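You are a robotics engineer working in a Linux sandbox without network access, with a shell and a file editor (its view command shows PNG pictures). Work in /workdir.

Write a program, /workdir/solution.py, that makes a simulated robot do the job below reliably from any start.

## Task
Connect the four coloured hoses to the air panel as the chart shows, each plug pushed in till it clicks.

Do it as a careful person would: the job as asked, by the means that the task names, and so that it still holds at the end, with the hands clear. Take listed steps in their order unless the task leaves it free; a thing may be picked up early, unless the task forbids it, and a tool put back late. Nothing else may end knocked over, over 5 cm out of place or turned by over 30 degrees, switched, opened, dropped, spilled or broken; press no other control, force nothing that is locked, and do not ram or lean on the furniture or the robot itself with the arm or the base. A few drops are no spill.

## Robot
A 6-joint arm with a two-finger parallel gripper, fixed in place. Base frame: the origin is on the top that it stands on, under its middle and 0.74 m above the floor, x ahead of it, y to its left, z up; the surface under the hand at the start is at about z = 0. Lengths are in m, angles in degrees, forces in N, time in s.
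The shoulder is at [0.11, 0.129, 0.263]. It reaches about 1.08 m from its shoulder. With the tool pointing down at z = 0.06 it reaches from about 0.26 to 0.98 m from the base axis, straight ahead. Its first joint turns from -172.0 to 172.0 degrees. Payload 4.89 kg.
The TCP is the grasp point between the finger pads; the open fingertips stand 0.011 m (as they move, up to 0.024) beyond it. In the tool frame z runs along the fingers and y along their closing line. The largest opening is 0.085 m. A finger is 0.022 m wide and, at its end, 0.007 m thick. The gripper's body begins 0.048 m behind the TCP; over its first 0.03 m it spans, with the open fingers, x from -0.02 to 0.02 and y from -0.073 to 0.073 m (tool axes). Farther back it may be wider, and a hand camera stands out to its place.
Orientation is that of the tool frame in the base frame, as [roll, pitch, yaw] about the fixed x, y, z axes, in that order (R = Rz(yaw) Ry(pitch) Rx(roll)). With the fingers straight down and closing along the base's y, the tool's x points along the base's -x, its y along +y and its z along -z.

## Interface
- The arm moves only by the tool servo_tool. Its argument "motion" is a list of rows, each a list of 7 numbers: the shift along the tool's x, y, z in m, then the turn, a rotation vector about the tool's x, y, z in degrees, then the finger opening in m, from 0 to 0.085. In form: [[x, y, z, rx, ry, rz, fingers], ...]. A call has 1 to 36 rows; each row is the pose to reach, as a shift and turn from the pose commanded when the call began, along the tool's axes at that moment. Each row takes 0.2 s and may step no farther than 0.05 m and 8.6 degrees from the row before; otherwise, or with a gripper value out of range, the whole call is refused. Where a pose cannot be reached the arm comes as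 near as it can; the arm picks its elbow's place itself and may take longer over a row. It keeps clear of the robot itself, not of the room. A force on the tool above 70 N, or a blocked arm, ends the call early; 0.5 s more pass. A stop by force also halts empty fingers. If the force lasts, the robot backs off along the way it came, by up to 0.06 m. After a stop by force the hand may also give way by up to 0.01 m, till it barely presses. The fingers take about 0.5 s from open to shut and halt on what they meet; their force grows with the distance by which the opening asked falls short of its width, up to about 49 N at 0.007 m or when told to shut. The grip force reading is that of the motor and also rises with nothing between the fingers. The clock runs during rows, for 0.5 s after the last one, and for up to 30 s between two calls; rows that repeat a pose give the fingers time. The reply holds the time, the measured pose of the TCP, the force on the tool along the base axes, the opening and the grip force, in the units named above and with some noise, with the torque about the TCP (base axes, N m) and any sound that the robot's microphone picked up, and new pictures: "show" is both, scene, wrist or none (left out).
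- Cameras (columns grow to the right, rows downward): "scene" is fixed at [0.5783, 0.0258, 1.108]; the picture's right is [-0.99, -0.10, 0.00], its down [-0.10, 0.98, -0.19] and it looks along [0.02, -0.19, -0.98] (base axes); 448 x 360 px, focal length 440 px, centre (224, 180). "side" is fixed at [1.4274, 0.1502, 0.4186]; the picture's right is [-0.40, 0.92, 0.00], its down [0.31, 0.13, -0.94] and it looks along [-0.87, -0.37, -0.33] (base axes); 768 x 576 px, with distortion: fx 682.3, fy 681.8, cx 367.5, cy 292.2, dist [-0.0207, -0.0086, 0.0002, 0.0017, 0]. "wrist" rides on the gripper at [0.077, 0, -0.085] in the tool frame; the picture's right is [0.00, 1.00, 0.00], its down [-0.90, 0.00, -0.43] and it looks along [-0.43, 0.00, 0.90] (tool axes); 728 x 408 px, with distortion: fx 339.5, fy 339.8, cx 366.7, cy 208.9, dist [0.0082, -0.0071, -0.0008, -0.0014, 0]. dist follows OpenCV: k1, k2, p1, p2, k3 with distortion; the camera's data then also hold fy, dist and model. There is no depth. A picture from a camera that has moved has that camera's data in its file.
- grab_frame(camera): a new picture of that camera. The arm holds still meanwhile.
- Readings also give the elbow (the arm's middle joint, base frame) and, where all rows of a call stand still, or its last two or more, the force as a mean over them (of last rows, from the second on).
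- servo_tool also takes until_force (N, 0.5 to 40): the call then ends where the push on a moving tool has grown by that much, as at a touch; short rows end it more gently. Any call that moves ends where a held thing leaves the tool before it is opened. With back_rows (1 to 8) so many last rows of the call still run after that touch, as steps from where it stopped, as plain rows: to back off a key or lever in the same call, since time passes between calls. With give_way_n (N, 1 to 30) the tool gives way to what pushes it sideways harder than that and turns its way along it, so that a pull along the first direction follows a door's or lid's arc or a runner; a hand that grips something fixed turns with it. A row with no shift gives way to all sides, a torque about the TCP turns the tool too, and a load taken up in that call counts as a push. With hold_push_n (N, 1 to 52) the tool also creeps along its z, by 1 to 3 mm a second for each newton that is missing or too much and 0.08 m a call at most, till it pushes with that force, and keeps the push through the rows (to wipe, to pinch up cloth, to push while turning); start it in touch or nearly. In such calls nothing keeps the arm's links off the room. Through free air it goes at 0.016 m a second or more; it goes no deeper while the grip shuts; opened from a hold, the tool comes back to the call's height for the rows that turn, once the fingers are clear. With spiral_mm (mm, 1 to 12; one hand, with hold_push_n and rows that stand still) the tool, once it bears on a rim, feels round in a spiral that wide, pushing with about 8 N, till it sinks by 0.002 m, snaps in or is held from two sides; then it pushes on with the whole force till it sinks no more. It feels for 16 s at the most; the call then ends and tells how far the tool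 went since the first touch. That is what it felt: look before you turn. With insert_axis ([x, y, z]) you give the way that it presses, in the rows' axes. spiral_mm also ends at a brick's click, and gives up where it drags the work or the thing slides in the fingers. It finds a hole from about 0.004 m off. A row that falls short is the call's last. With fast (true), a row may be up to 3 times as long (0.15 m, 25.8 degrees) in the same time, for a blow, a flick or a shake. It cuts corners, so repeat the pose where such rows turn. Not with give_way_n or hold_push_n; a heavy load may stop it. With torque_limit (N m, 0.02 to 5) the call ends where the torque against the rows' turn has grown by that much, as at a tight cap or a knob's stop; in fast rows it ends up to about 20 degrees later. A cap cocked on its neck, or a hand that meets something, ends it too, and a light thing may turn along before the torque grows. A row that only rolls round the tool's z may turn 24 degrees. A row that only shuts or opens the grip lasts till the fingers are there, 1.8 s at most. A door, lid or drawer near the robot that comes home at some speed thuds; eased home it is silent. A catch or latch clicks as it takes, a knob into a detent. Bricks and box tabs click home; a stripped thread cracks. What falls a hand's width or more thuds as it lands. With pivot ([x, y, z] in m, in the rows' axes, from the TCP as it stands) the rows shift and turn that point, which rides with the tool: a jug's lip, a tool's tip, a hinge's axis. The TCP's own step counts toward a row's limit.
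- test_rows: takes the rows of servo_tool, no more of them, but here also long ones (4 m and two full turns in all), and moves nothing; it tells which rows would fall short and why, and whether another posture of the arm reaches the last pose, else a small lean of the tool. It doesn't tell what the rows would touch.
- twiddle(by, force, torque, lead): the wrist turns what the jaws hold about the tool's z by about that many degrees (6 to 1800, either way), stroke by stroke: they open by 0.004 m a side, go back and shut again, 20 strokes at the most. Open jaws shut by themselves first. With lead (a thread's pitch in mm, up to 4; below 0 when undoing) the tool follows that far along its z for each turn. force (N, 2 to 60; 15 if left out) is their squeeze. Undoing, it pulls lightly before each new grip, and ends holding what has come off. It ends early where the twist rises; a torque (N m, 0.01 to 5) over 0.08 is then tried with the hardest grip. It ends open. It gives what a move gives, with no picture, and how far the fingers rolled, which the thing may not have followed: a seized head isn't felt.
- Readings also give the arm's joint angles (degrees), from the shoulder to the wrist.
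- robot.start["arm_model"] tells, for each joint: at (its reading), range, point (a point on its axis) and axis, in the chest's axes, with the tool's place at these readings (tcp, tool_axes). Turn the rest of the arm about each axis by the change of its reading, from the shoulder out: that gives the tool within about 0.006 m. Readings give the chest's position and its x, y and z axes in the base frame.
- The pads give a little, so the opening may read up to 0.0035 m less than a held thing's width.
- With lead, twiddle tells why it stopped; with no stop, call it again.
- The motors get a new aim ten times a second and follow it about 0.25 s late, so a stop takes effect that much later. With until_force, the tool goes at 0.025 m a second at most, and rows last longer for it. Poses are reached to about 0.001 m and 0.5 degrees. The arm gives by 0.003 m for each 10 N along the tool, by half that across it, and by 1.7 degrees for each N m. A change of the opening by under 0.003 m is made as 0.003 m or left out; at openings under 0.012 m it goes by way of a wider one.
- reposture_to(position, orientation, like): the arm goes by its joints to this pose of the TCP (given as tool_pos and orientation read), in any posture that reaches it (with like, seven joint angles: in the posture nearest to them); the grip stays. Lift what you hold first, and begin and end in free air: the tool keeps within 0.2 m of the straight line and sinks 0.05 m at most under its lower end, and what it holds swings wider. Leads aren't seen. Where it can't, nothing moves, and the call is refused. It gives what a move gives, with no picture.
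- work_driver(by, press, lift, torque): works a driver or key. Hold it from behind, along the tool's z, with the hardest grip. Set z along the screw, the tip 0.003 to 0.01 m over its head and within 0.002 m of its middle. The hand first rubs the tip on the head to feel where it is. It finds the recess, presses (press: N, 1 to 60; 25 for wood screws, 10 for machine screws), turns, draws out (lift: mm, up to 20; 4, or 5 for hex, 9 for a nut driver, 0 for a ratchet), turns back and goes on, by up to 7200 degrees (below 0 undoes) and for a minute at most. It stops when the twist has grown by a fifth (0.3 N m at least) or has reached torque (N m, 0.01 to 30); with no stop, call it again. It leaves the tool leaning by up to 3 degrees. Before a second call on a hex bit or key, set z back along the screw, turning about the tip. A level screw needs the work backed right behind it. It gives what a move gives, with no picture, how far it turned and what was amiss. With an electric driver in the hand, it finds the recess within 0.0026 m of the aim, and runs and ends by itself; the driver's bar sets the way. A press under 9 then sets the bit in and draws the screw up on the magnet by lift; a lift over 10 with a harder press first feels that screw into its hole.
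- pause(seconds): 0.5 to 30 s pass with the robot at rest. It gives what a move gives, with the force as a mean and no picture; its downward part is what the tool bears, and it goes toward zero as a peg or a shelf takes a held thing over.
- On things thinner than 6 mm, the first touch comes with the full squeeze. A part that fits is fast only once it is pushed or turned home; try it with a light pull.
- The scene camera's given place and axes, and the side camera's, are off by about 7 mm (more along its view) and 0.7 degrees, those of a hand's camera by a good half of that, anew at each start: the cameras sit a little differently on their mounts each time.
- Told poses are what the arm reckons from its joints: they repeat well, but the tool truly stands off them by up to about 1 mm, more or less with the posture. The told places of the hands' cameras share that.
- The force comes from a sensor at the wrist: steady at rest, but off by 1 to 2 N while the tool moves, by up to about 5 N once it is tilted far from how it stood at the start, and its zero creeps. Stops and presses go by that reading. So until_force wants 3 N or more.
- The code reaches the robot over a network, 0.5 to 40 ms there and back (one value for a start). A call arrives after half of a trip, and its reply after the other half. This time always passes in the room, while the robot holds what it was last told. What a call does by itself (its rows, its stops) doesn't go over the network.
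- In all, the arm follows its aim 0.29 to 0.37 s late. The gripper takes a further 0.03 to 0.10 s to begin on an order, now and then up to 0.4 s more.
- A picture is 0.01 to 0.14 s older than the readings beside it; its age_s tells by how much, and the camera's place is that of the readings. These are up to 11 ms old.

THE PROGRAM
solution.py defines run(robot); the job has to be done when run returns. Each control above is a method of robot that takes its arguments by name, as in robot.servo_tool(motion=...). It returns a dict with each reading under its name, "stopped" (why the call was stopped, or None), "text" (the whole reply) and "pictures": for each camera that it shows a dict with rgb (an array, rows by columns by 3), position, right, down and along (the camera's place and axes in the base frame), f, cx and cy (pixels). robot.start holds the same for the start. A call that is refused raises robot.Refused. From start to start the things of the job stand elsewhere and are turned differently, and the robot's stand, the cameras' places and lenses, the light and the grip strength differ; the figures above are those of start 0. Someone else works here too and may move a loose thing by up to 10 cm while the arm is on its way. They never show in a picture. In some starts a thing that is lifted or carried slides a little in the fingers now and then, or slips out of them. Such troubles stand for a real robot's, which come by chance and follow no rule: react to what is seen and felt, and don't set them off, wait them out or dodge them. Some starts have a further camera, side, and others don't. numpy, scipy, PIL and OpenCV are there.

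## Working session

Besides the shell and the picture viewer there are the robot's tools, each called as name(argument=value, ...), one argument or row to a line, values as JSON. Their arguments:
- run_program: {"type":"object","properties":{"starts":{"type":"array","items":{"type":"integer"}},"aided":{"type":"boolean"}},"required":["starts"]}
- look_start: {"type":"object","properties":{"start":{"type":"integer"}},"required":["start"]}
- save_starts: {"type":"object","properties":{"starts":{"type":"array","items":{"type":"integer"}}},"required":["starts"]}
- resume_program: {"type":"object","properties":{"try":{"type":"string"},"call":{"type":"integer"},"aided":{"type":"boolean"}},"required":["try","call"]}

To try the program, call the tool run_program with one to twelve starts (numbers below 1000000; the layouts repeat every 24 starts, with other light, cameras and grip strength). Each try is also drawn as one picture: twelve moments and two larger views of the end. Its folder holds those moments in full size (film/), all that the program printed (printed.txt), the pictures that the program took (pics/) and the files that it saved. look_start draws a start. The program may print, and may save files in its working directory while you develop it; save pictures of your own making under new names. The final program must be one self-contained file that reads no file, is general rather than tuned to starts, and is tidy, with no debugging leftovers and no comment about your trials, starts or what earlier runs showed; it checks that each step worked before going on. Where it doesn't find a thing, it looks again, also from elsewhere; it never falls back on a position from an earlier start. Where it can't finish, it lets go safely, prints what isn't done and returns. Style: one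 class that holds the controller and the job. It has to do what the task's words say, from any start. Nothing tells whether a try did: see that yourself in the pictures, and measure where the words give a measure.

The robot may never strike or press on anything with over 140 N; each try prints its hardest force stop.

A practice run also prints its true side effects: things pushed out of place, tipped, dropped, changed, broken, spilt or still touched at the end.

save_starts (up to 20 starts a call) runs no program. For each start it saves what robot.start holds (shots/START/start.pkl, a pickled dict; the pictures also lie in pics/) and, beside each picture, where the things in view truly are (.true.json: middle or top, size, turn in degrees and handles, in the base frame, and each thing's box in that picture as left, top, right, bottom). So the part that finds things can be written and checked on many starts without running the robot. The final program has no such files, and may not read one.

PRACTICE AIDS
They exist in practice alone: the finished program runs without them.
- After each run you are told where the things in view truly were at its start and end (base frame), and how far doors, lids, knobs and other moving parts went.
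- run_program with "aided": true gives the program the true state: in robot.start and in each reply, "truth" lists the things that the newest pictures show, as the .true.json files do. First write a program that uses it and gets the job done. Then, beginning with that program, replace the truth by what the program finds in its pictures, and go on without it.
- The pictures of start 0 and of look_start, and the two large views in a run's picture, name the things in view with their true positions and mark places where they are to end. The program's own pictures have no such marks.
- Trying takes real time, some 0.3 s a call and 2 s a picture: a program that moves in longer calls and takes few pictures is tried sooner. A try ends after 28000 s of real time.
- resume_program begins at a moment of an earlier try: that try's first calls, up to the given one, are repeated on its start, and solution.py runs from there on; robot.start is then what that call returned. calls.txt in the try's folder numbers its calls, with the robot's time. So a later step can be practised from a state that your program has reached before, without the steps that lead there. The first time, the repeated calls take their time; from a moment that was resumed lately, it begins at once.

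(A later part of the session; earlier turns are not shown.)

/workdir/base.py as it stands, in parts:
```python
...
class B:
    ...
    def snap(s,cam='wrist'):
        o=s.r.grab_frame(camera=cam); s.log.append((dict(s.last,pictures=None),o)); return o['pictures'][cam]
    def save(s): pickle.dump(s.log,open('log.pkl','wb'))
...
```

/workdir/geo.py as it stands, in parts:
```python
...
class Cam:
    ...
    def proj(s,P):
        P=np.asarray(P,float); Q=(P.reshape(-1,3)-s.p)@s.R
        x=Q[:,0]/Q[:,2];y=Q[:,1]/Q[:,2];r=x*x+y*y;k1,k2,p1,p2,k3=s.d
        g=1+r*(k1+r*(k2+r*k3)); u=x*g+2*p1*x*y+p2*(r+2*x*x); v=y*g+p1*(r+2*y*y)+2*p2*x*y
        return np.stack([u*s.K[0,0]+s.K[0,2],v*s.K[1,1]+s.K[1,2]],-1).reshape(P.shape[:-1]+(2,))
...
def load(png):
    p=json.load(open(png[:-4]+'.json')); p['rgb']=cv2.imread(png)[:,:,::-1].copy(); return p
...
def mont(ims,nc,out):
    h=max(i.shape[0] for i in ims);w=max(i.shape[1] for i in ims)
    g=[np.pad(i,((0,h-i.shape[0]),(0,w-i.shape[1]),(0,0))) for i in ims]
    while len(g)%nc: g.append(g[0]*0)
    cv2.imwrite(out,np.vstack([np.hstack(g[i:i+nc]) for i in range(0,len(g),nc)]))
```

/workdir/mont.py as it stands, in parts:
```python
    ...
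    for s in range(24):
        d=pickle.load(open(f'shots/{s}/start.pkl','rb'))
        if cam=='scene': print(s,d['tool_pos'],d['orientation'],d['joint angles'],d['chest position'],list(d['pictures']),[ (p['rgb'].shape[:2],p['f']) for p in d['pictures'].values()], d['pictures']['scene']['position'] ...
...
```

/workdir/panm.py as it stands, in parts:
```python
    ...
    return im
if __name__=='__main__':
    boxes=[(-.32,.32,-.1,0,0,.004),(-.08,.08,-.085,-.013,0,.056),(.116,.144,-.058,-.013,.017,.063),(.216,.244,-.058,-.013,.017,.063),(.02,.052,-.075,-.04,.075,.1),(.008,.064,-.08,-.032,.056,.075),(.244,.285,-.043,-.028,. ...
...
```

```bash
cd /workdir; cat > coarse.py <<'E'
from geo import *
import time
def topview(c,o,yaw,us,vs,z,img):
    U,V=np.meshgrid(us,vs); cs,sn=np.cos(yaw),np.sin(yaw)
    P=np.stack([o[0]+cs*U-sn*V,o[1]+sn*U+cs*V,U*0+z],-1); uv=c.proj(P).astype(np.float32)
    return cv2.remap(img,uv[...,0],uv[...,1],cv2.INTER_LINEAR,borderMode=cv2.BORDER_REPLICATE)
def guesses(c):
    res=0.005
    us=np.arange(-0.37,0.371,res); vs=np.arange(-0.17,0.05,res); U,V=np.meshgrid(us,vs); A=np.abs(U)
    T=np.full(U.shape,0.3,np.float32)
    for (u0,u1,v0,v1,g) in [(0,.33,-.112,-.012,.6),(0,.12,-.2,-.14,.95),(0,.076,-.084,-.014,.65),(.117,.243,-.059,-.014,.2),(.143,.217,-.055,-.018,.7),(.017,.055,-.08,-.04,.1)]:
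        T[(A>=u0)&(A<=u1)&(V>=v0)&(V<=v1)]=g
    T=cv2.GaussianBlur(T,(0,0),1.0)
    T=T-0.8*cv2.GaussianBlur(T,(0,0),6)
    lum=c.rgb.mean(2).astype(np.float32)
    g=np.arange(-0.8,0.8,res); o=np.array([0.55,-0.15]); out=[]
    for yaw in np.radians(np.arange(0,360,2.)):
        im=cv2.GaussianBlur(topview(c,o,yaw,g,g,0.035,lum),(0,0),0.7)
        im=im-0.8*cv2.GaussianBlur(im,(0,0),6)
        s=cv2.matchTemplate(im+np.random.rand(*im.shape).astype(np.float32),T,cv2.TM_CCOEFF_NORMED)
        j,i=np.unravel_index(s.argmax(),s.shape); u,v=g[i]-us[0],g[j]-vs[0]
        out.append((s.max(),o[0]+np.cos(yaw)*u-np.sin(yaw)*v,o[1]+np.sin(yaw)*u+np.cos(yaw)*v,yaw))
    out.sort(reverse=True); keep=[]
    for q in out:
        if all(np.hypot(q[1]-k[1],q[2]-k[2])>0.08 or np.cos(q[3]-k[3])<0.94 for k in keep): keep.append(q)
    return keep[:4]
if __name__=='__main__':
    ims=[];G={}
    for s in list(range(24))+list(range(1000,1020)):
        d=pickle.load(open(f'shots/{s}/start.pkl','rb')); c=Cam(d['pictures']['scene']); t=time.time()
        k=guesses(c); q=k[0]; G[s]=q
        th={}
        for f in glob.glob(f'shots/{s}/pics/*.true.json'):
            for t_ in json.load(open(f))['things']:
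                if 'plug' in t_['name']: th[(t_['name'][:1],tuple(t_['centre']))]=t_
        cs,sn=np.cos(q[3]),np.sin(q[3])
        pl=' '.join(f"{a}({1000*(cs*(p[0]-q[1])+sn*(p[1]-q[2])):.0f},{1000*(-sn*(p[0]-q[1])+cs*(p[1]-q[2])):.0f})" for a,p in sorted(th))
        print(s,'side' in d['pictures'],np.round([k[0][0],k[1][0]],2),np.round(q[1:3],3),round(np.degrees(q[3])),pl if s<24 else '')
        if s<24:
            im=topview(c,q[1:3],q[3],np.arange(0.65,-0.65,-0.003),np.arange(-0.3,0.6,0.003),0.02,c.rgb)[:,:,::-1].copy(); im[::10,:][:, 216]=255; im[100,::6]=255; im[200,::6]=255; cv2.putText(im,str(s),(5,25),0,0.9,(255,0,255),2); ims.append(im)
    mont(ims,5,'v/a.png'); pickle.dump(G,open('coarse.pkl','wb'))
E
time python3 coarse.py
```

```text
0 True [0.47 0.35] [ 0.565 -0.3  ] 0 b(-393,54) b(-62,52) g(-319,5) g(4,99) r(96,85) r(435,96) y(44,160) y(382,172)
1 True [0.38 0.37] [ 0.821 -0.016] 184 b(665,305) b(334,237) g(641,251) g(316,157) r(224,293) r(-106,369) y(235,149) y(-104,161)
2 True [0.46 0.43] [ 1.109 -0.593] 16 b(-729,703) b(-521,435) g(-588,817) g(-428,518) r(-459,337) r(-374,9) y(-373,489) y(-195,200)
3 True [0.43 0.35] [ 0.53 -0.3 ] 0 b(-332,39) b(7,16) g(-236,171) g(83,280) r(110,-5) r(449,-6) y(-40,284) y(299,268)
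4 True [0.4 0.4] [ 1.216 -0.009] 68 b(-654,699) b(-472,411) g(-633,905) g(-400,658) r(-399,436) r(-290,116) y(-384,374) y(-235,69)
5 True [0.43 0.39] [ 0.555 -0.29 ] 2 b(-479,-27) b(-151,58) g(-319,199) g(8,287) r(108,64) r(442,15) y(12,43) y(345,33)
6 True [0.54 0.44] [ 0.6   -0.355] 0 b(-439,-57) b(-105,-0) g(-296,210) g(19,84) r(108,72) r(444,33) y(45,176) y(384,189)
7 True [0.39 0.37] [ 0.61  -0.355] 0 b(-380,47) b(-42,72) g(-293,272) g(42,220) r(-3,22) r(323,118) y(114,154) y(450,103)
8 True [0.38 0.37] [ 0.061 -0.11 ] 322 b(534,206) b(872,184) g(496,160) g(831,104) r(32,289) r(364,247) y(-32,336) y(269,171)
9 True [0.45 0.38] [ 0.721 -0.256] 358 b(-543,13) b(-216,100) g(-408,239) g(-88,128) r(-166,30) r(173,62) y(-56,185) y(283,191)
10 True [0.42 0.35] [ 0.58 -0.21] 0 b(-307,2) b(7,129) g(-256,203) g(81,161) r(119,53) r(436,-68) y(43,58) y(371,143)
11 True [0.44 0.41] [ 0.832 -0.02 ] 184 b(601,53) b(294,199) g(656,164) g(329,256) r(248,288) r(-84,220) y(194,84) y(-134,172)
12 True [0.43 0.34] [ 0.725 -0.285] 0 b(-487,91) b(-149,124) g(-459,266) g(-132,178) r(-126,74) r(207,132) y(19,152) y(356,113)
13 True [0.39 0.34] [ 0.565 -0.306] 358 b(-361,119) b(-45,232) g(-327,271) g(8,190) r(90,56) r(424,117) y(-79,283) y(261,285)
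14 True [0.42 0.39] [ 0.565 -0.3  ] 0 b(-448,32) b(-109,38) g(-377,208) g(-50,120) r(53,85) r(391,57) y(61,247) y(386,151)
15 True [0.43 0.35] [ 0.655 -0.335] 0 b(-454,179) b(-116,213) g(-650,69) g(-312,97) r(-77,94) r(262,100) y(-56,140) y(263,255)
16 True [0.49 0.36] [ 0.605 -0.365] 0 b(-366,112) b(-28,101) g(-419,154) g(-83,201) r(76,30) r(414,56) y(40,199) y(360,311)
17 True [0.36 0.31] [ 0.565 -0.255] 0 b(-377,80) b(-40,45) g(-309,44) g(14,143) r(-15,7) r(325,39) y(120,135) y(453,198)
18 True [0.41 0.33] [ 0.401 -0.335] 2 b(-155,212) b(170,113) g(-270,6) g(62,73) r(209,66) r(537,-15) y(104,196) y(431,109)
19 True [0.42 0.41] [ 0.695 -0.295] 0 b(-401,-3) b(-63,29) g(-467,221) g(-129,233) r(-39,91) r(289,8) y(-15,143) y(321,189)
20 True [0.51 0.4 ] [ 0.61 -0.36] 0 b(-372,118) b(-41,45) g(-429,205) g(-96,140) r(-59,5) r(280,1) y(-44,258) y(280,159)
21 True [0.42 0.39] [ 0.625 -0.245] 0 b(-292,35) b(46,18) g(-290,215) g(35,120) r(-11,188) r(319,112) y(15,244) y(354,226)
22 True [0.45 0.41] [1.094 0.14 ] 80 b(-519,846) b(-524,507) g(-381,811) g(-450,480) r(-405,542) r(-285,226) y(-387,474) y(-304,145)
23 True [0.45 0.41] [ 1.1   -0.085] 90 b(-114,931) b(-207,604) g(52,848) g(-1,513) r(-148,509) r(-135,213) y(-64,473) y(-183,155)
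1000 True [0.51 0.42] [ 0.64  -0.355] 0 
1001 True [0.34 0.32] [ 0.555 -0.245] 0 
1002 True [0.42 0.36] [ 0.415 -0.345] 0 
1003 True [0.55 0.46] [ 0.6   -0.298] 2 
1004 True [0.46 0.37] [ 0.575 -0.36 ] 0 
1005 True [0.44 0.33] [ 0.61  -0.235] 0 
1006 True [0.66 0.41] [ 0.55 -0.31] 0 
1007 True [0.58 0.35] [ 0.545 -0.305] 0 
1008 True [0.64 0.37] [ 0.535 -0.285] 0 
1009 True [0.36 0.36] [0.551 0.256] 260 
1010 True [0.48 0.42] [ 0.457 -0.392] 314 
1011 True [0.38 0.37] [0.905 0.373] 286 
1012 True [0.44 0.42] [1.085 0.255] 270 
1013 True [0.4  0.38] [ 0.54  -0.305] 0 
1014 True [0.46 0.39] [ 0.61 -0.36] 0 
1015 True [0.47 0.38] [0.221 0.012] 160 
1016 True [0.36 0.35] [ 1.079 -0.374] 212 
1017 True [0.46 0.45] [ 0.6  -0.26] 0 
1018 True [0.38 0.37] [0.179 0.261] 172 
1019 True [0.48 0.44] [ 0.598 -0.362] 358 
real	1m42.554s
user	1m8.369s
sys	0m36.008s
```

View /workdir/v/a.png

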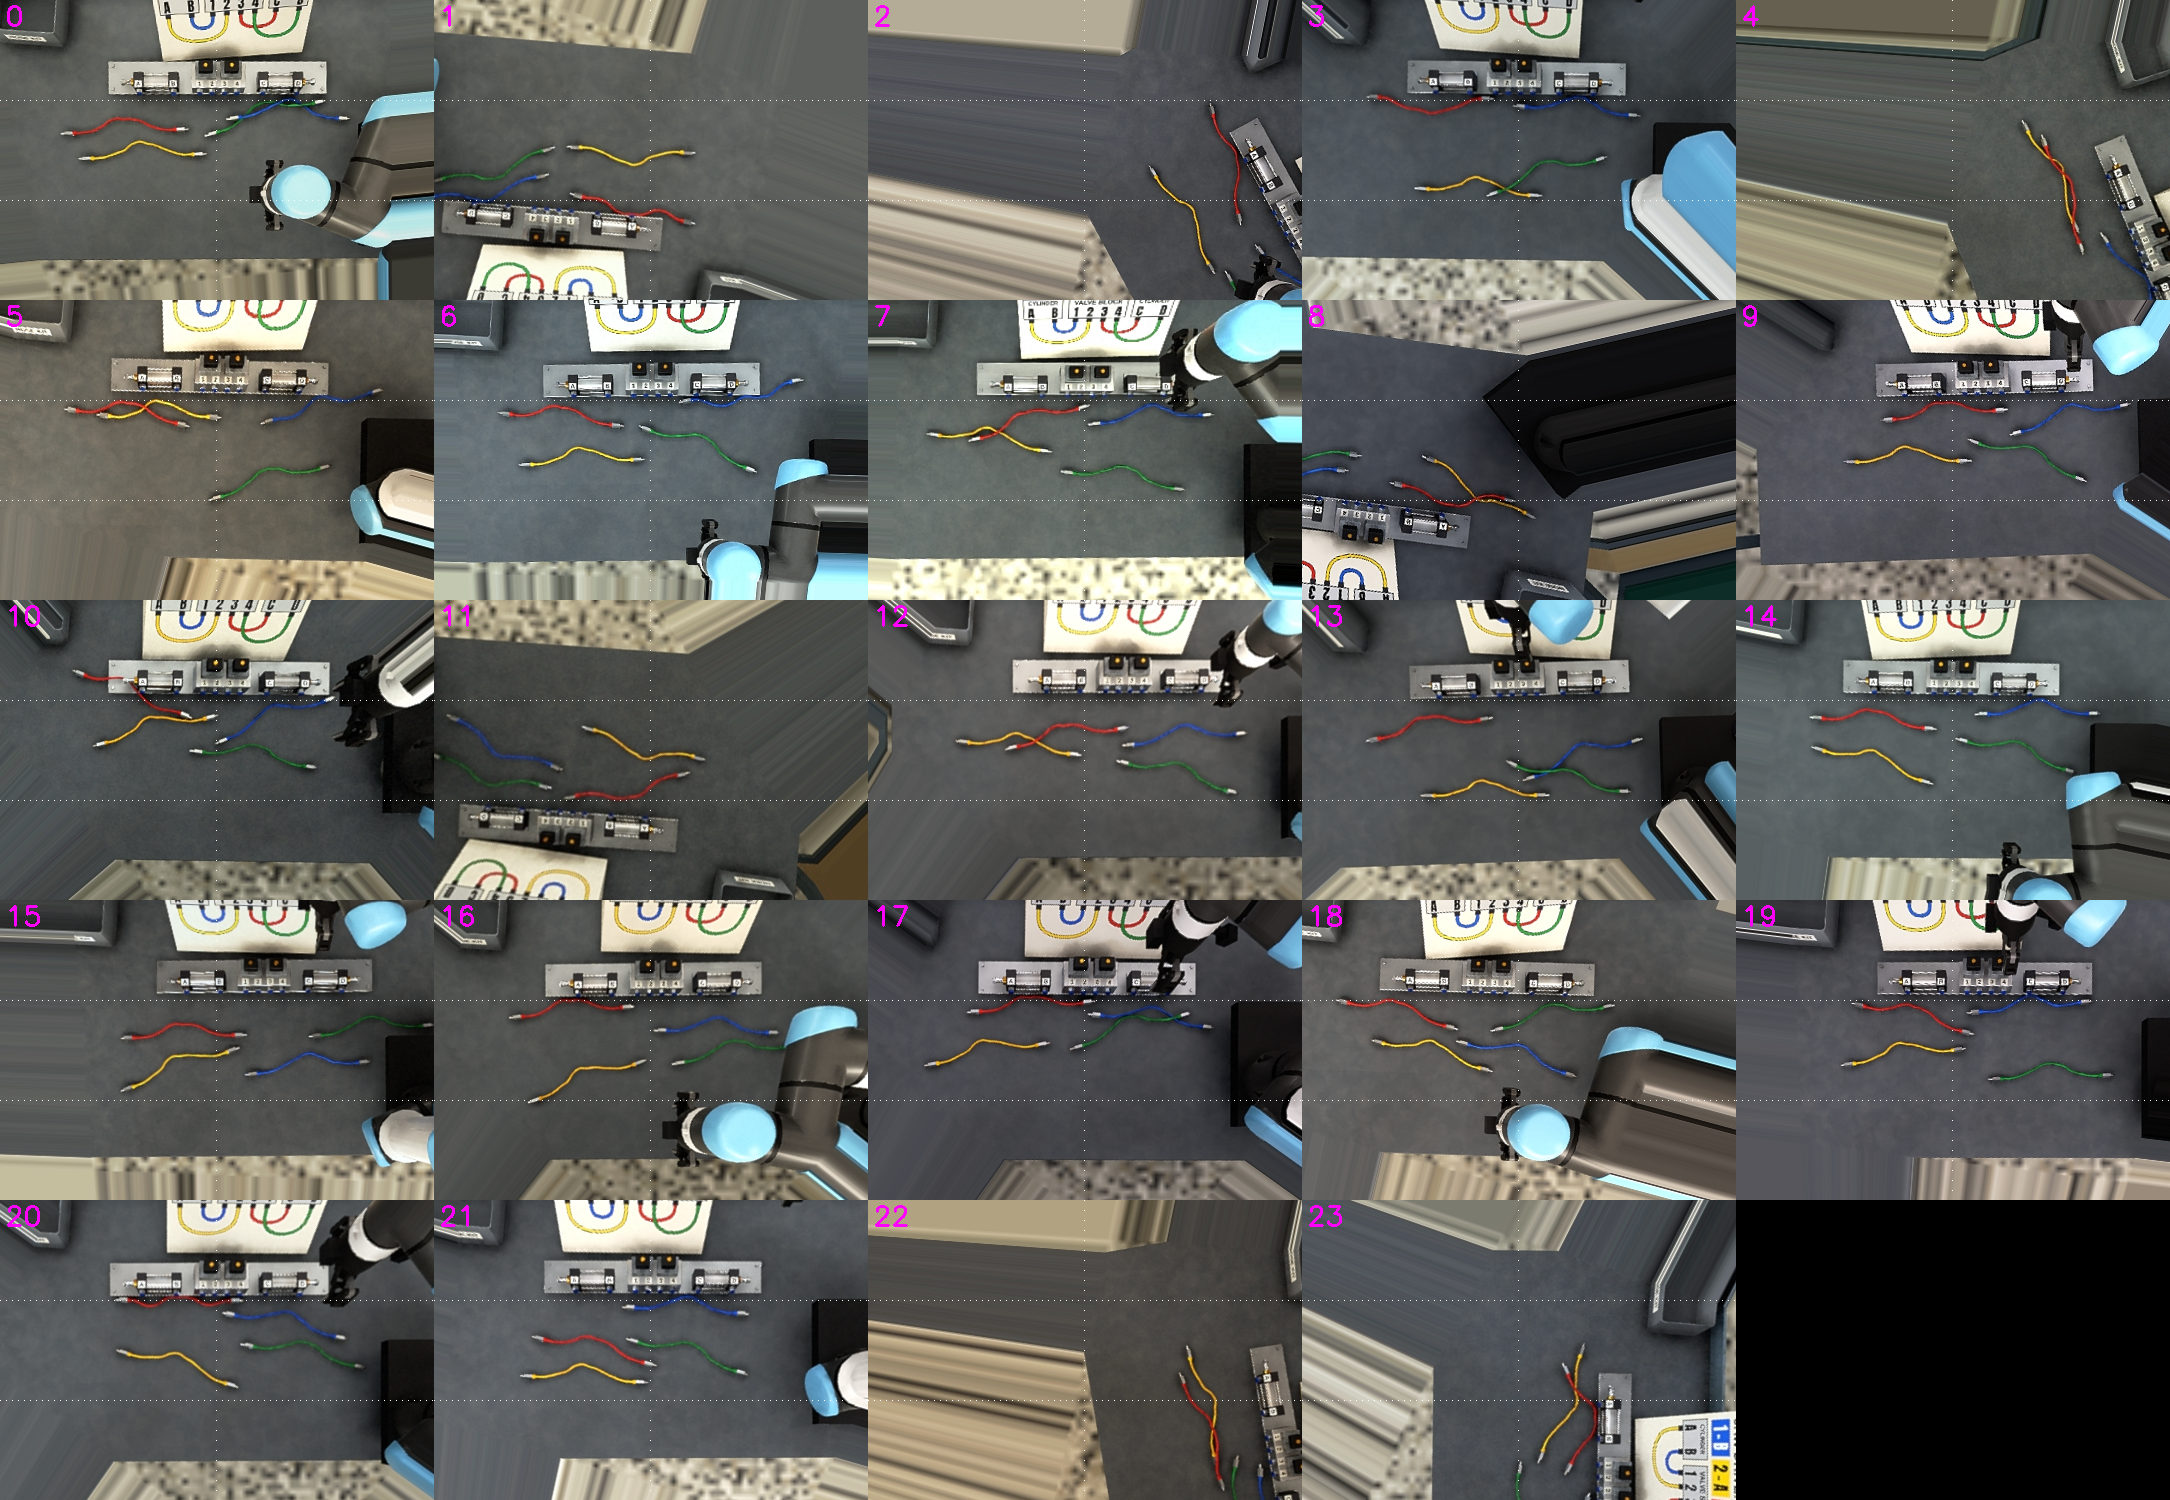

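```bash
cd /workdir; python3 - <<'E'
s=open('coarse.py').read()
a=s.index('def guesses'); b=s.index("if __name__")
s=s[:a]+'''def guesses(c):
    res=0.005
    def contrast(im):
        im=np.log(im+12); return np.tanh(4*(cv2.GaussianBlur(im,(0,0),0.9)-cv2.GaussianBlur(im,(0,0),5)))
    us=np.arange(-0.38,0.381,res); vs=np.arange(-0.15,0.04,res); U,V=np.meshgrid(us,vs); A=np.abs(U)
    T=np.full(U.shape,80,np.float32)
    for (u0,u1,v0,v1,g) in [(0,.33,-.112,-.012,140),(0,.15,-.2,-.135,230),(0,.076,-.084,-.014,150),(.117,.243,-.059,-.014,35),(.143,.217,-.055,-.018,150),(.12,.14,-.034,-.016,170),(.22,.24,-.034,-.016,170),(.017,.055,-.085,-.045,25)]:
        T[(A>=u0)&(A<=u1)&(V>=v0)&(V<=v1)]=g
    T=contrast(T); T-=T.mean(); T/=(T*T).sum()
    g=np.arange(-0.8,0.8,res); o=np.array([0.55,-0.15]); out=[]
    top=contrast(topview(c,o,0,g,g,0.04,c.rgb.mean(2).astype(np.float32)))
    m=(len(g)/2,len(g)/2)
    for deg in np.arange(0,360,2.):
        yaw=np.radians(deg)
        im=cv2.warpAffine(top,cv2.getRotationMatrix2D(m,deg,1),top.shape)
        s=cv2.matchTemplate(im,T,cv2.TM_CCORR)
        j,i=np.unravel_index(s.argmax(),s.shape); u,v=g[i]-us[0],g[j]-vs[0]
        out.append((s.max(),o[0]+np.cos(yaw)*u-np.sin(yaw)*v,o[1]+np.sin(yaw)*u+np.cos(yaw)*v,yaw))
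    out.sort(reverse=True); keep=[]
    for q in out:
        if all(np.hypot(q[1]-k[1],q[2]-k[2])>0.08 or np.cos(q[3]-k[3])<0.94 for k in keep): keep.append(q)
    return keep[:4]
'''+s[b:]
open('coarse.py','w').write(s)
E
time python3 coarse.py
```

```text
0 True [0.64 0.53] [ 0.56 -0.3 ] 0 b(-388,54) b(-57,52) g(-314,5) g(9,99) r(101,85) r(440,96) y(49,160) y(387,172)
1 True [0.55 0.45] [ 0.55 -0.34] 0 b(-371,-26) b(-45,65) g(-351,29) g(-33,146) r(68,16) r(403,-36) y(47,159) y(386,171)
2 True [0.61 0.44] [ 0.443 -0.378] 314 b(-346,16) b(-12,73) g(-381,193) g(-41,195) r(104,82) r(434,3) y(11,230) y(349,250)
3 True [0.57 0.47] [ 0.535 -0.3  ] 0 b(-337,39) b(2,16) g(-241,171) g(78,280) r(105,-5) r(444,-6) y(-45,284) y(294,268)
4 True [0.5  0.44] [ 0.605 -0.33 ] 0 b(-282,-24) b(53,37) g(-465,73) g(-149,196) r(57,114) r(395,95) y(121,105) y(459,129)
5 True [0.52 0.45] [ 0.55 -0.29] 2 b(-474,-27) b(-146,58) g(-314,199) g(13,287) r(113,64) r(447,15) y(17,43) y(350,33)
6 True [0.64 0.49] [ 0.6  -0.36] 0 b(-439,-52) b(-105,5) g(-296,215) g(19,89) r(108,77) r(444,38) y(45,181) y(384,194)
7 True [0.62 0.5 ] [ 0.61  -0.355] 0 b(-380,47) b(-42,72) g(-293,272) g(42,220) r(-3,22) r(323,118) y(114,154) y(450,103)
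8 True [0.35 0.35] [ 0.689 -0.092] 314 b(77,-186) b(414,-161) g(46,-237) g(385,-246) r(-432,-173) r(-97,-169) y(-502,-136) y(-181,-257)
9 True [0.59 0.44] [ 0.625 -0.25 ] 0 b(-446,26) b(-116,101) g(-303,247) g(13,125) r(-68,30) r(271,50) y(47,181) y(386,175)
10 True [0.54 0.47] [ 0.58 -0.21] 0 b(-307,2) b(7,129) g(-256,203) g(81,161) r(119,53) r(436,-68) y(43,58) y(371,143)
11 True [0.5 0.4] [ 0.613 -0.352] 358 b(-385,224) b(-65,111) g(-428,108) g(-94,51) r(-10,27) r(314,129) y(23,236) y(358,183)
12 True [0.53 0.44] [ 0.62  -0.285] 0 b(-382,91) b(-44,124) g(-354,266) g(-27,178) r(-21,74) r(312,132) y(124,152) y(461,113)
13 True [0.51 0.48] [ 0.56 -0.3 ] 0 b(-352,126) b(-32,228) g(-313,277) g(19,184) r(96,47) r(432,97) y(-64,280) y(275,270)
14 True [0.53 0.44] [ 0.565 -0.295] 0 b(-448,27) b(-109,33) g(-377,203) g(-50,115) r(53,80) r(391,52) y(61,242) y(386,146)
15 True [0.55 0.43] [ 0.51  -0.335] 0 b(-309,179) b(29,213) g(-505,69) g(-167,97) r(68,94) r(407,100) y(89,140) y(408,255)
16 True [0.66 0.58] [ 0.6  -0.36] 0 b(-361,107) b(-23,96) g(-414,149) g(-78,196) r(81,25) r(419,51) y(45,194) y(365,306)
17 True [0.49 0.46] [ 0.56 -0.25] 0 b(-372,75) b(-35,40) g(-304,39) g(19,138) r(-10,2) r(330,34) y(125,130) y(458,193)
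18 True [0.47 0.4 ] [ 0.495 -0.335] 0 b(-256,206) b(72,119) g(-364,-4) g(-34,75) r(113,73) r(444,3) y(3,199) y(333,124)
19 True [0.46 0.42] [ 0.595 -0.299] 2 b(-301,11) b(38,31) g(-359,237) g(-21,237) r(64,92) r(389,-2) y(90,143) y(427,178)
20 True [0.72 0.58] [ 0.605 -0.36 ] 0 b(-367,118) b(-36,45) g(-424,205) g(-91,140) r(-54,5) r(285,1) y(-39,258) y(285,159)
21 True [0.57 0.51] [ 0.62  -0.245] 0 b(-287,35) b(51,18) g(-285,215) g(40,120) r(-6,188) r(324,112) y(20,244) y(359,226)
22 True [0.47 0.41] [ 0.54 -0.3 ] 0 b(-370,76) b(-37,12) g(-311,206) g(3,80) r(-51,135) r(282,199) y(20,141) y(358,166)
23 True [0.56 0.47] [ 0.555 -0.295] 0 b(-386,96) b(-59,3) g(-303,262) g(32,209) r(36,62) r(332,75) y(72,146) y(390,27)
1000 True [0.67 0.55] [ 0.63  -0.355] 0 
1001 True [0.43 0.43] [ 0.565 -0.37 ] 180 
1002 True [0.53 0.46] [ 0.51 -0.34] 0 
1003 True [0.67 0.56] [ 0.6   -0.295] 0 
1004 True [0.63 0.56] [ 0.575 -0.355] 0 
1005 True [0.59 0.52] [ 0.61 -0.23] 0 
1006 True [0.9  0.66] [ 0.55 -0.31] 0 
1007 True [0.84 0.65] [ 0.545 -0.31 ] 0 
1008 True [0.89 0.65] [ 0.535 -0.285] 0 
1009 True [0.49 0.44] [ 0.545 -0.33 ] 0 
1010 True [0.62 0.46] [ 0.454 -0.389] 314 
1011 True [0.36 0.34] [ 0.616 -0.297] 8 
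1012 True [0.5  0.48] [ 0.605 -0.345] 0 
1013 True [0.55 0.49] [ 0.545 -0.3  ] 0 
1014 True [0.62 0.53] [ 0.605 -0.36 ] 0 
1015 True [0.52 0.41] [ 0.59 -0.35] 0 
1016 True [0.41 0.38] [ 0.685 -0.103] 314 
1017 True [0.64 0.44] [ 0.595 -0.26 ] 0 
1018 True [0.42 0.35] [ 0.61 -0.22] 0 
1019 True [0.56 0.44] [ 0.595 -0.36 ] 0 
real	0m20.610s
user	0m23.768s
sys	0m2.223s
```

```bash
cd /workdir; grep -n "" runs/004_start0/calls.txt | sed -n 14,22p; cat > base.py <<'E'
import numpy as np, cv2, pickle, time
from scipy.spatial.transform import Rotation as Rot
def frame(psi,tilt=0.,roll=0.):
    c,s=np.cos(np.radians(psi)),np.sin(np.radians(psi))
    R=np.array([[c,s,0],[s,-c,0],[0,0,-1.]]).T
    return R@Rot.from_euler('y',-tilt,degrees=True).as_matrix()@Rot.from_euler('x',roll,degrees=True).as_matrix()
class B:
    def __init__(s,robot):
        s.r=robot; s.last=robot.start; s.w=s.last['width']; s.w=min(s.w,0.085); s.log=[]; s.cp,s.cR=s.pose(); s.quiet=False
    def pose(s):
        return np.array(s.last['tool_pos']),Rot.from_euler('xyz',s.last['orientation'],degrees=True).as_matrix()
    def go(s,p,R,w=None,step=0.04,ang=8.,hold=0,**kw):
        if w is not None: s.w=w
        for _ in range(4):
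            p0,R0=s.cp,s.cR; d=R0.T@(np.array(p)-p0); rv=Rot.from_matrix(R0.T@R).as_rotvec(degrees=True)
            n=int(max(1,np.ceil(np.linalg.norm(d)/step),np.ceil(np.linalg.norm(rv)/ang)))
            rows=[[*(d*k/n),*(rv*k/n),s.w] for k in range(1,n+1)]
            rows+= [rows[-1]]*hold
            s.last=s.r.servo_tool(motion=[[float(v) for v in r] for r in rows[:36]],**kw)
            e=np.array(rows[:36][-1]); s.cp=p0+R0@e[:3]; s.cR=R0@Rot.from_rotvec(e[3:6],degrees=True).as_matrix()
            if s.last['stopped'] or 'hold_push_n' in kw: s.cp,s.cR=s.pose(); break
            if np.linalg.norm(s.last['contact_force'])<2:
                mp,mR=s.pose(); s.cp=s.cp+0.3*(mp-s.cp); s.cR=s.cR@Rot.from_rotvec(0.3*Rot.from_matrix(s.cR.T@mR).as_rotvec()).as_matrix()
            if len(rows)<=36: break
        if not s.quiet: s.say()
        return s.last
    def snap(s,cam='wrist'):
        o=s.r.grab_frame(camera=cam); s.log.append((dict(s.last,pictures=None),o)); return o['pictures'][cam]
    def save(s): pickle.dump(s.log,open('log.pkl','wb'))
    def say(s):
        print(' | '.join(l for l in s.last['text'].split('\n') if not l.startswith(('chest','elbow','joint'))))
E
cat base.py > solution.py; cat >> solution.py <<'E'
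def run(robot):
    b=B(robot); b.w=0; b.quiet=True
    for dx,dz in [(0,0),(1,0),(-1,0),(2,0),(-2,0),(3,0),(-3,0),(0,1),(0,-1),(0,2),(0,-2),(0,3),(0,-3),(0,4),(0,-4),(0,0)]:
        x,z=0.5318+dx/1000,0.0592+dz/1000
        b.go([x,-0.276,z],frame(90),step=0.005,hold=1)
        b.go([x,-0.276,z],frame(90),step=0.005,hold=1)
        p0=b.pose()[0]
        o=b.go([x,-0.2865,z],frame(90),step=0.002,hold=2)
        print(dx,dz,np.round((p0-[0.5318,-0.281,0.0592])*1000,1),np.round((b.pose()[0]-[0.5318,-0.281,0.0592])*1000,1),o['mean force'],o.get('heard'))
        b.snap()
        b.go([x,-0.276,z],frame(90),step=0.005)
    b.quiet=False
    b.go([0.5318+0.002,-0.279,0.0592+0.003],frame(90),step=0.005,hold=1)
    o=b.go(b.cp,b.cR,hold=3,hold_push_n=28,spiral_mm=5,insert_axis=[-1,0,0]); print(o['text']); print(o.keys(),o['stopped'])
    b.snap()
    b.go(b.cp,b.cR,hold=3)
    b.save()
E
```

```text
14:14 15.5 s servo_tool
15:15 15.5 s grab_frame
16:16 16.7 s servo_tool
17:17 16.7 s grab_frame
18:18 17.9 s servo_tool
19:19 19.1 s servo_tool
20:20 20.3 s servo_tool
21:21 21.5 s servo_tool
22:22 22.7 s servo_tool
```

resume_program(
  try="004_start0",
  call=16,
)

```text
start 0: the program ran to its end; ended at 114 s after 84 calls; force stops 0; side effects: air red plug c is still touched; picture: runs/006_start0/film.png
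truly, at the start (base frame, m): blue air hose middle [0.337, -0.274, 0.007]; blue hose plug middle [0.503, -0.248, 0.008], turned -172.0 degrees; blue hose plug middle [0.172, -0.246, 0.007], turned -57.0 degrees; yellow air hose middle [0.778, -0.152, 0.004]; yellow hose plug middle [0.947, -0.128, 0.007], turned -7.0 degrees; yellow hose plug middle [0.609, -0.14, 0.007], turned 17.0 degrees; red air hose middle [0.831, -0.227, 0.004]; red hose plug middle [1.0, -0.204, 0.007], turned -10.0 degrees; red hose plug middle [0.661, -0.215, 0.007], turned 14.0 degrees; green air hose middle [0.413, -0.268, 0.005]; green hose plug middle [0.569, -0.201, 0.007], turned -7.0 degrees; green hose plug middle [0.246, -0.295, 0.008], turned -168.0 degrees
truly, at the end (base frame, m): blue air hose middle [0.337, -0.274, 0.007]; blue hose plug middle [0.503, -0.248, 0.008], turned -172.0 degrees; blue hose plug middle [0.172, -0.246, 0.007], turned -57.0 degrees; yellow air hose middle [0.778, -0.152, 0.004]; yellow hose plug middle [0.947, -0.128, 0.007], turned -15.0 degrees; yellow hose plug middle [0.609, -0.14, 0.007], turned 27.0 degrees; red air hose middle [0.653, -0.211, 0.018]; red hose plug middle [0.823, -0.194, 0.007], turned 22.0 degrees; red hose plug middle [0.532, -0.295, 0.041], turned -73.0 degrees; green air hose middle [0.413, -0.268, 0.005]; green hose plug middle [0.569, -0.201, 0.007], turned -7.0 degrees; green hose plug middle [0.246, -0.295, 0.008], turned -168.0 degrees; hose chart middle [0.511, -0.53, 0.133], turned -176.0 degrees
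3.02, 5.92, 1.01] None
-3 0 [-3.1  4.9  0.2] [-2.7 -1.6 -0.3] [2.86, 9.56, 1.79] None
0 1 [-0.1  5.2  1.5] [ 0.1 -4.3  0.4] [-0.26, 3.59, -0.05] None
0 -1 [ 0.   5.5 -1.6] [ 0.2 -3.5 -0.5] [-0.48, 5.74, 1.25] None
0 2 [0.1 5.2 1.9] [ 0.2 -3.7  1. ] [0.33, 6.22, -2.24] None
0 -2 [ 0.3  4.3 -1.2] [-0.1 -2.8 -1.2] [1.35, 8.41, 2.34] None
0 3 [-0.4  4.8  2.9] [-0.2 -2.9  1.3] [1.19, 5.07, -1.53] None
0 -3 [ 0.   5.6 -3.1] [ 0.2 -1.9 -2.7] [2.2, 12.26, 2.76] None
0 4 [0.4 4.7 3.7] [-0.5 -2.8  2. ] [1.32, 8.22, -2.71] None
0 -4 [-0.2  4.8 -4. ] [-0.3 -1.6 -3.9] [-0.84, 12.85, 2.95] None
0 0 [ 0.1  5.2 -0.3] [-0.2 -4.4  0.2] [-0.21, 3.33, 0.28] None
t: 105.1 | tool_pos: [0.5336, -0.2785, 0.0621] | orientation: [179.9, 0.2, 90.4] | contact_force: [-0.1, 0.0, -0.3] | moment: [-0.03, -0.02, -0.01] | width: 0.0159 | grasp_force: 48.7
t: 112.2 | tool_pos: [0.5325, -0.2951, 0.0607] | orientation: [-178.6, -8.9, 89.9] | contact_force: [0.8, 1.6, 0.1] | mean force: [-0.01, 13.68, 0.77] | moment: [-0.06, 0.05, 0.02] | width: 0.0159 | grasp_force: 48.6 | the tool went since the first touch: [-0.0005, -0.012, -0.0008] | stopped in row 4: it sank and bears again, or is held from two sides; the commanded pose is now the measured one
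t: 112.2
tool_pos: [0.5325, -0.2951, 0.0607]
orientation: [-178.6, -8.9, 89.9]
contact_force: [0.8, 1.6, 0.1]
mean force: [-0.01, 13.68, 0.77]
moment: [-0.06, 0.05, 0.02]
width: 0.0159
grasp_force: 48.6
joint angles: [-48.1, 32.3, 0.0, 109.8, 134.6, 85.1, 41.6]
elbow: [0.2171, -0.164, 0.6219]
joints allow a turn about the tool's z of: [130.0, -210.0]
the tool went since the first touch: [-0.0005, -0.012, -0.0008]
chest position: [0.0, -0.0001, 0.263]
chest axes: [[1.0, -0.0001, 0.0], [0.0001, 1.0, 0.0], [0.0, 0.0, 1.0]]
stopped in row 4: it sank and bears again, or is held from two sides; the commanded pose is now the measured one
dict_keys(['stopped', 'text', 't', 'tool_pos', 'orientation', 'contact_force', 'mean force', 'moment', 'width', 'grasp_force', 'joint angles', 'elbow', "joints allow a turn about the tool's z of", 'the tool went since the first touch', 'chest position', 'chest axes', 'stopped in row 4', 'pictures']) stopped in row 4: it sank and bears again, or is held from two sides; the commanded pose is now the measured one
t: 113.6 | tool_pos: [0.5325, -0.2951, 0.0607] | orientation: [-178.5, -8.8, 89.9] | contact_force: [0.4, 0.5, 0.0] | mean force: [0.7, 0.89, 0.11] | moment: [-0.06, 0.06, 0.02] | width: 0.0159 | grasp_force: 49.5
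```

```bash
cd /workdir; head -16 runs/006_start0/printed.txt; python3 -c "
from geo import *
fs=sorted(glob.glob('runs/006_start0/pics/*wrist.png'))
mont([cv2.resize(cv2.imread(f)[215:385,325:415],None,fx=2.5,fy=2.5,interpolation=cv2.INTER_CUBIC) for f in fs[-17:]],9,'v/a.png')"
```

```text
0 0 [-0.2  5.1  0.3] [ 0.2 -4.3  0.2] [0.0, 3.82, 0.96] None
1 0 [0.9 5.  0.6] [ 0.9 -4.4  0. ] [-0.13, 4.58, 0.6] None
-1 0 [-1.2  5.2  0.6] [-0.2 -4.1  0.1] [3.3, 6.07, 0.98] None
2 0 [ 2.   4.5 -0.7] [ 1.2 -3.6 -0.2] [-3.31, 4.59, 1.59] None
-2 0 [-1.9  4.7  0.4] [-0.8 -3.3 -0.2] [3.07, 6.0, 0.51] None
3 0 [3.9 5.  0.6] [ 1.6 -3.1 -0.2] [-3.02, 5.92, 1.01] None
-3 0 [-3.1  4.9  0.2] [-2.7 -1.6 -0.3] [2.86, 9.56, 1.79] None
0 1 [-0.1  5.2  1.5] [ 0.1 -4.3  0.4] [-0.26, 3.59, -0.05] None
0 -1 [ 0.   5.5 -1.6] [ 0.2 -3.5 -0.5] [-0.48, 5.74, 1.25] None
0 2 [0.1 5.2 1.9] [ 0.2 -3.7  1. ] [0.33, 6.22, -2.24] None
0 -2 [ 0.3  4.3 -1.2] [-0.1 -2.8 -1.2] [1.35, 8.41, 2.34] None
0 3 [-0.4  4.8  2.9] [-0.2 -2.9  1.3] [1.19, 5.07, -1.53] None
0 -3 [ 0.   5.6 -3.1] [ 0.2 -1.9 -2.7] [2.2, 12.26, 2.76] None
0 4 [0.4 4.7 3.7] [-0.5 -2.8  2. ] [1.32, 8.22, -2.71] None
0 -4 [-0.2  4.8 -4. ] [-0.3 -1.6 -3.9] [-0.84, 12.85, 2.95] None
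0 0 [ 0.1  5.2 -0.3] [-0.2 -4.4  0.2] [-0.21, 3.33, 0.28] None
```

View /workdir/v/a.png

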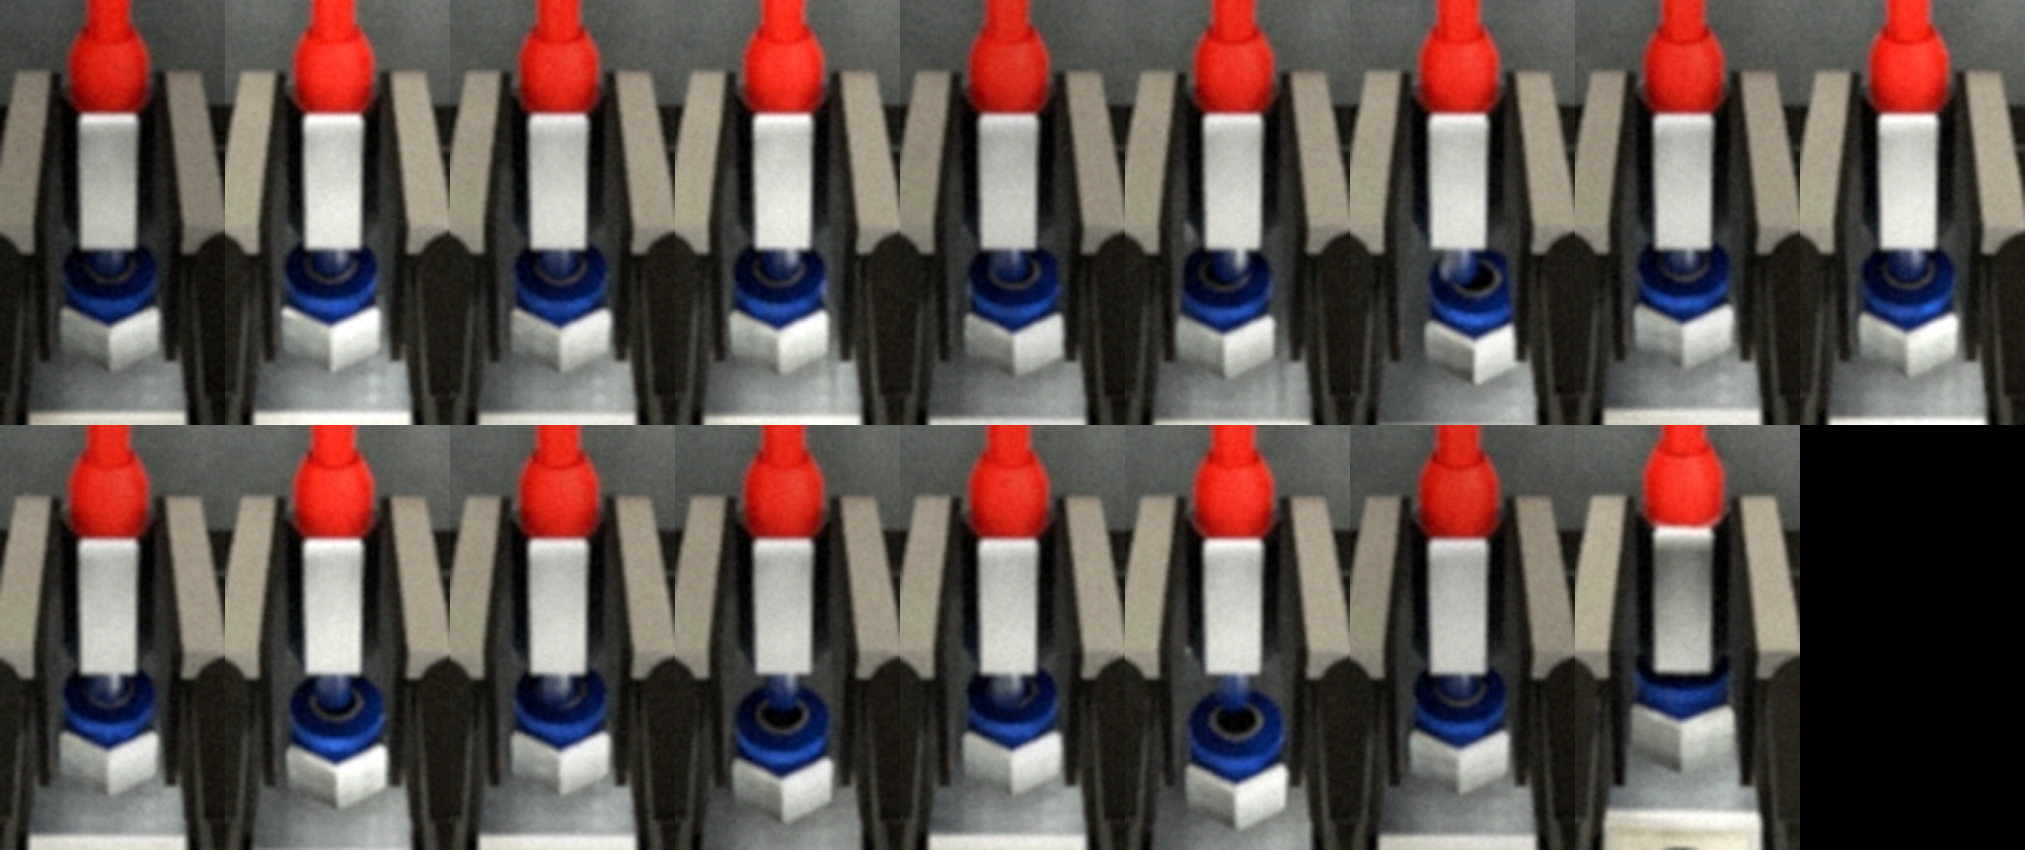

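```bash
cd /workdir; cat base.py > solution.py; cat >> solution.py <<'E'
def run(robot):
    b=B(robot); t0=time.time()
    b.go([0.666,-0.215,0.07],frame(1.5),w=0.03)
    b.go([0.666,-0.215,0.026],frame(1.5),step=0.01)
    b.go([0.666,-0.215,0.026],frame(1.5),w=0.0,hold=3); b.snap()
    b.go([0.75,-0.19,0.42],frame(40),step=0.025); b.snap('side'); b.snap()
    b.go([0.55,0.0,0.42],frame(70),step=0.025); b.snap('side'); b.snap()
    b.go(b.cp,b.cR);b.snap();b.go(b.cp,b.cR);b.snap()
    b.go([0.53,-0.03,0.34],frame(70),step=0.02); b.snap('side'); b.snap()
    b.go([0.47,-0.17,0.22],frame(70),step=0.02); b.snap('side'); b.snap()
    b.go([0.42,-0.255,0.11],frame(90),step=0.02); b.snap('side'); b.snap()
    b.go([0.4195,-0.274,0.0595],frame(90),step=0.01,hold=1); b.snap()
    for y in np.arange(-0.286,-0.31,-0.002):
        o=b.go([0.4195,y,0.0595],frame(90),step=0.002)
        if 'heard' in o: print(o['heard']); break
    p=b.pose()[0]
    b.go(p,frame(90),hold=1); b.go(p,frame(90),w=0.026,hold=2)
    b.go(p+[0,0.01,0.08],frame(90)); b.snap(); b.snap('side'); b.snap('scene')
    b.go([0.85,0.0,0.2],frame(193),w=0.026,hold=1); b.snap('side')
    b.go([0.85,0.0,0.2],frame(103),w=0.026,hold=1); b.snap('side')
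    b.go([0.55,0.0,0.40],frame(90,-12),w=0.085,hold=1); b.snap(); b.snap('scene')
    for p in ([0.98,-0.1],[0.95,-0.3],[0.92,-0.3],[0.25,-0.1],[0.2,-0.25],[0.1,-0.3],[0.1,-0.4],[0.27,0.0],[0.1,-0.2]):
        d=b.cR.T@(np.r_[p,0.026]-b.cp); rv=Rot.from_matrix(b.cR.T@frame(150)).as_rotvec(degrees=True)
        o=robot.test_rows(motion=[[*map(float,d),*map(float,rv),0.03]]); print(p,{k:v for k,v in o.items() if k!='text'})
    print(time.time()-t0)
    b.save()
E
```

```text
(no output)
```

run_program(
  starts=[0],
)

```text
start 0: the program ran to its end; ended at 49 s after 56 calls; force stops 0; side effects: none; picture: runs/007_start0/film.png
truly, at the start (base frame, m): blue air hose middle [0.337, -0.274, 0.007]; blue hose plug middle [0.503, -0.248, 0.008], turned -172.0 degrees; blue hose plug middle [0.172, -0.246, 0.007], turned -57.0 degrees; yellow air hose middle [0.778, -0.152, 0.004]; yellow hose plug middle [0.947, -0.128, 0.007], turned -7.0 degrees; yellow hose plug middle [0.609, -0.14, 0.007], turned 17.0 degrees; red air hose middle [0.831, -0.227, 0.004]; red hose plug middle [1.0, -0.204, 0.007], turned -10.0 degrees; red hose plug middle [0.661, -0.215, 0.007], turned 14.0 degrees; green air hose middle [0.413, -0.268, 0.005]; green hose plug middle [0.569, -0.201, 0.007], turned -7.0 degrees; green hose plug middle [0.246, -0.295, 0.008], turned -168.0 degrees
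truly, at the end (base frame, m): blue air hose middle [0.337, -0.274, 0.007]; blue hose plug middle [0.503, -0.248, 0.008], turned -172.0 degrees; blue hose plug middle [0.172, -0.246, 0.007], turned -57.0 degrees; yellow air hose middle [0.778, -0.151, 0.004]; yellow hose plug middle [0.947, -0.128, 0.007], turned -24.0 degrees; yellow hose plug middle [0.608, -0.14, 0.007], turned 8.0 degrees; red air hose middle [0.473, -0.138, 0.015]; red hose plug middle [0.539, 0.022, 0.007], turned 106.0 degrees; red hose plug middle [0.42, -0.299, 0.04], turned -178.0 degrees; green air hose middle [0.413, -0.268, 0.005]; green hose plug middle [0.569, -0.201, 0.007], turned -7.0 degrees; green hose plug middle [0.246, -0.295, 0.008], turned -168.0 degrees
ent: [0.24, -0.07, 0.11] | width: 0.0159 | grasp_force: 48.6 | heard: snap
snap
t: 36.6 | tool_pos: [0.4201, -0.2955, 0.0594] | orientation: [180.0, -0.2, 89.9] | contact_force: [1.4, -2.4, -1.1] | moment: [0.03, -0.02, 0.04] | width: 0.0159 | grasp_force: 48.3
t: 38.0 | tool_pos: [0.4189, -0.2947, 0.0596] | orientation: [180.0, -0.1, 89.9] | contact_force: [0.6, 0.2, 0.5] | mean force: [0.73, -0.33, 0.14] | moment: [-0.03, 0.09, 0.0] | width: 0.0264 | grasp_force: 0.2
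t: 39.2 | tool_pos: [0.4203, -0.285, 0.1401] | orientation: [179.9, -0.1, 89.9] | contact_force: [0.1, 0.0, -0.4] | moment: [-0.01, 0.01, -0.01] | width: 0.0264 | grasp_force: 0.1
t: 42.6 | tool_pos: [0.8503, 0.0004, 0.1984] | orientation: [-179.9, -0.4, -166.8] | contact_force: [-0.4, -0.3, -0.3] | moment: [0.03, -0.07, 0.0] | width: 0.0264 | grasp_force: 0.1
t: 45.8 | tool_pos: [0.8507, 0.0001, 0.1994] | orientation: [-179.9, -0.2, 102.8] | contact_force: [0.5, 0.2, -0.4] | moment: [-0.04, 0.07, 0.0] | width: 0.0264 | grasp_force: 0.1
t: 48.6 | tool_pos: [0.5495, 0.0006, 0.3992] | orientation: [-179.9, -11.9, 90.1] | contact_force: [-0.2, -0.1, 0.2] | moment: [0.01, 0.0, -0.01] | width: 0.0848 | grasp_force: 0.1
[0.98, -0.1] {'stopped': None, 'every row is in reach': '', 'pictures': {}}
[0.95, -0.3] {'stopped': None, 'would fall short': 'row 1 (row 1: joint 3 at its end (1 is at the shoulder); short by 0.016 m and 1.0 degrees; no clear posture reaches the last pose from here; it does with the tool turned by [8.0, -29.0, 0.0] degrees about the base axes)', 'pictures': {}}
[0.92, -0.3] {'stopped': None, 'every row is in reach': '', 'pictures': {}}
[0.25, -0.1] {'stopped': None, 'would fall short': "row 1 (row 1: the arm would meet the robot's body; short by 0.092 m and 11.0 degrees; another posture of the arm reaches the last pose)", 'pictures': {}}
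[0.2, -0.25] {'stopped': None, 'every row is in reach': '', 'pictures': {}}
[0.1, -0.3] {'stopped': None, 'every row is in reach': '', 'pictures': {}}
[0.1, -0.4] {'stopped': None, 'every row is in reach': '', 'pictures': {}}
[0.27, 0.0] {'stopped': None, 'would fall short': "row 1 (row 1: the arm would meet the robot's body; short by 0.088 m and 11.0 degrees; another posture of the arm reaches the last pose)", 'pictures': {}}
[0.1, -0.2] {'stopped': None, 'would fall short': "row 1 (row 1: the arm would meet the robot's body; short by 0.183 m and 18.0 degrees; no clear posture reaches the last pose from here)", 'pictures': {}}
55.20549750328064
```

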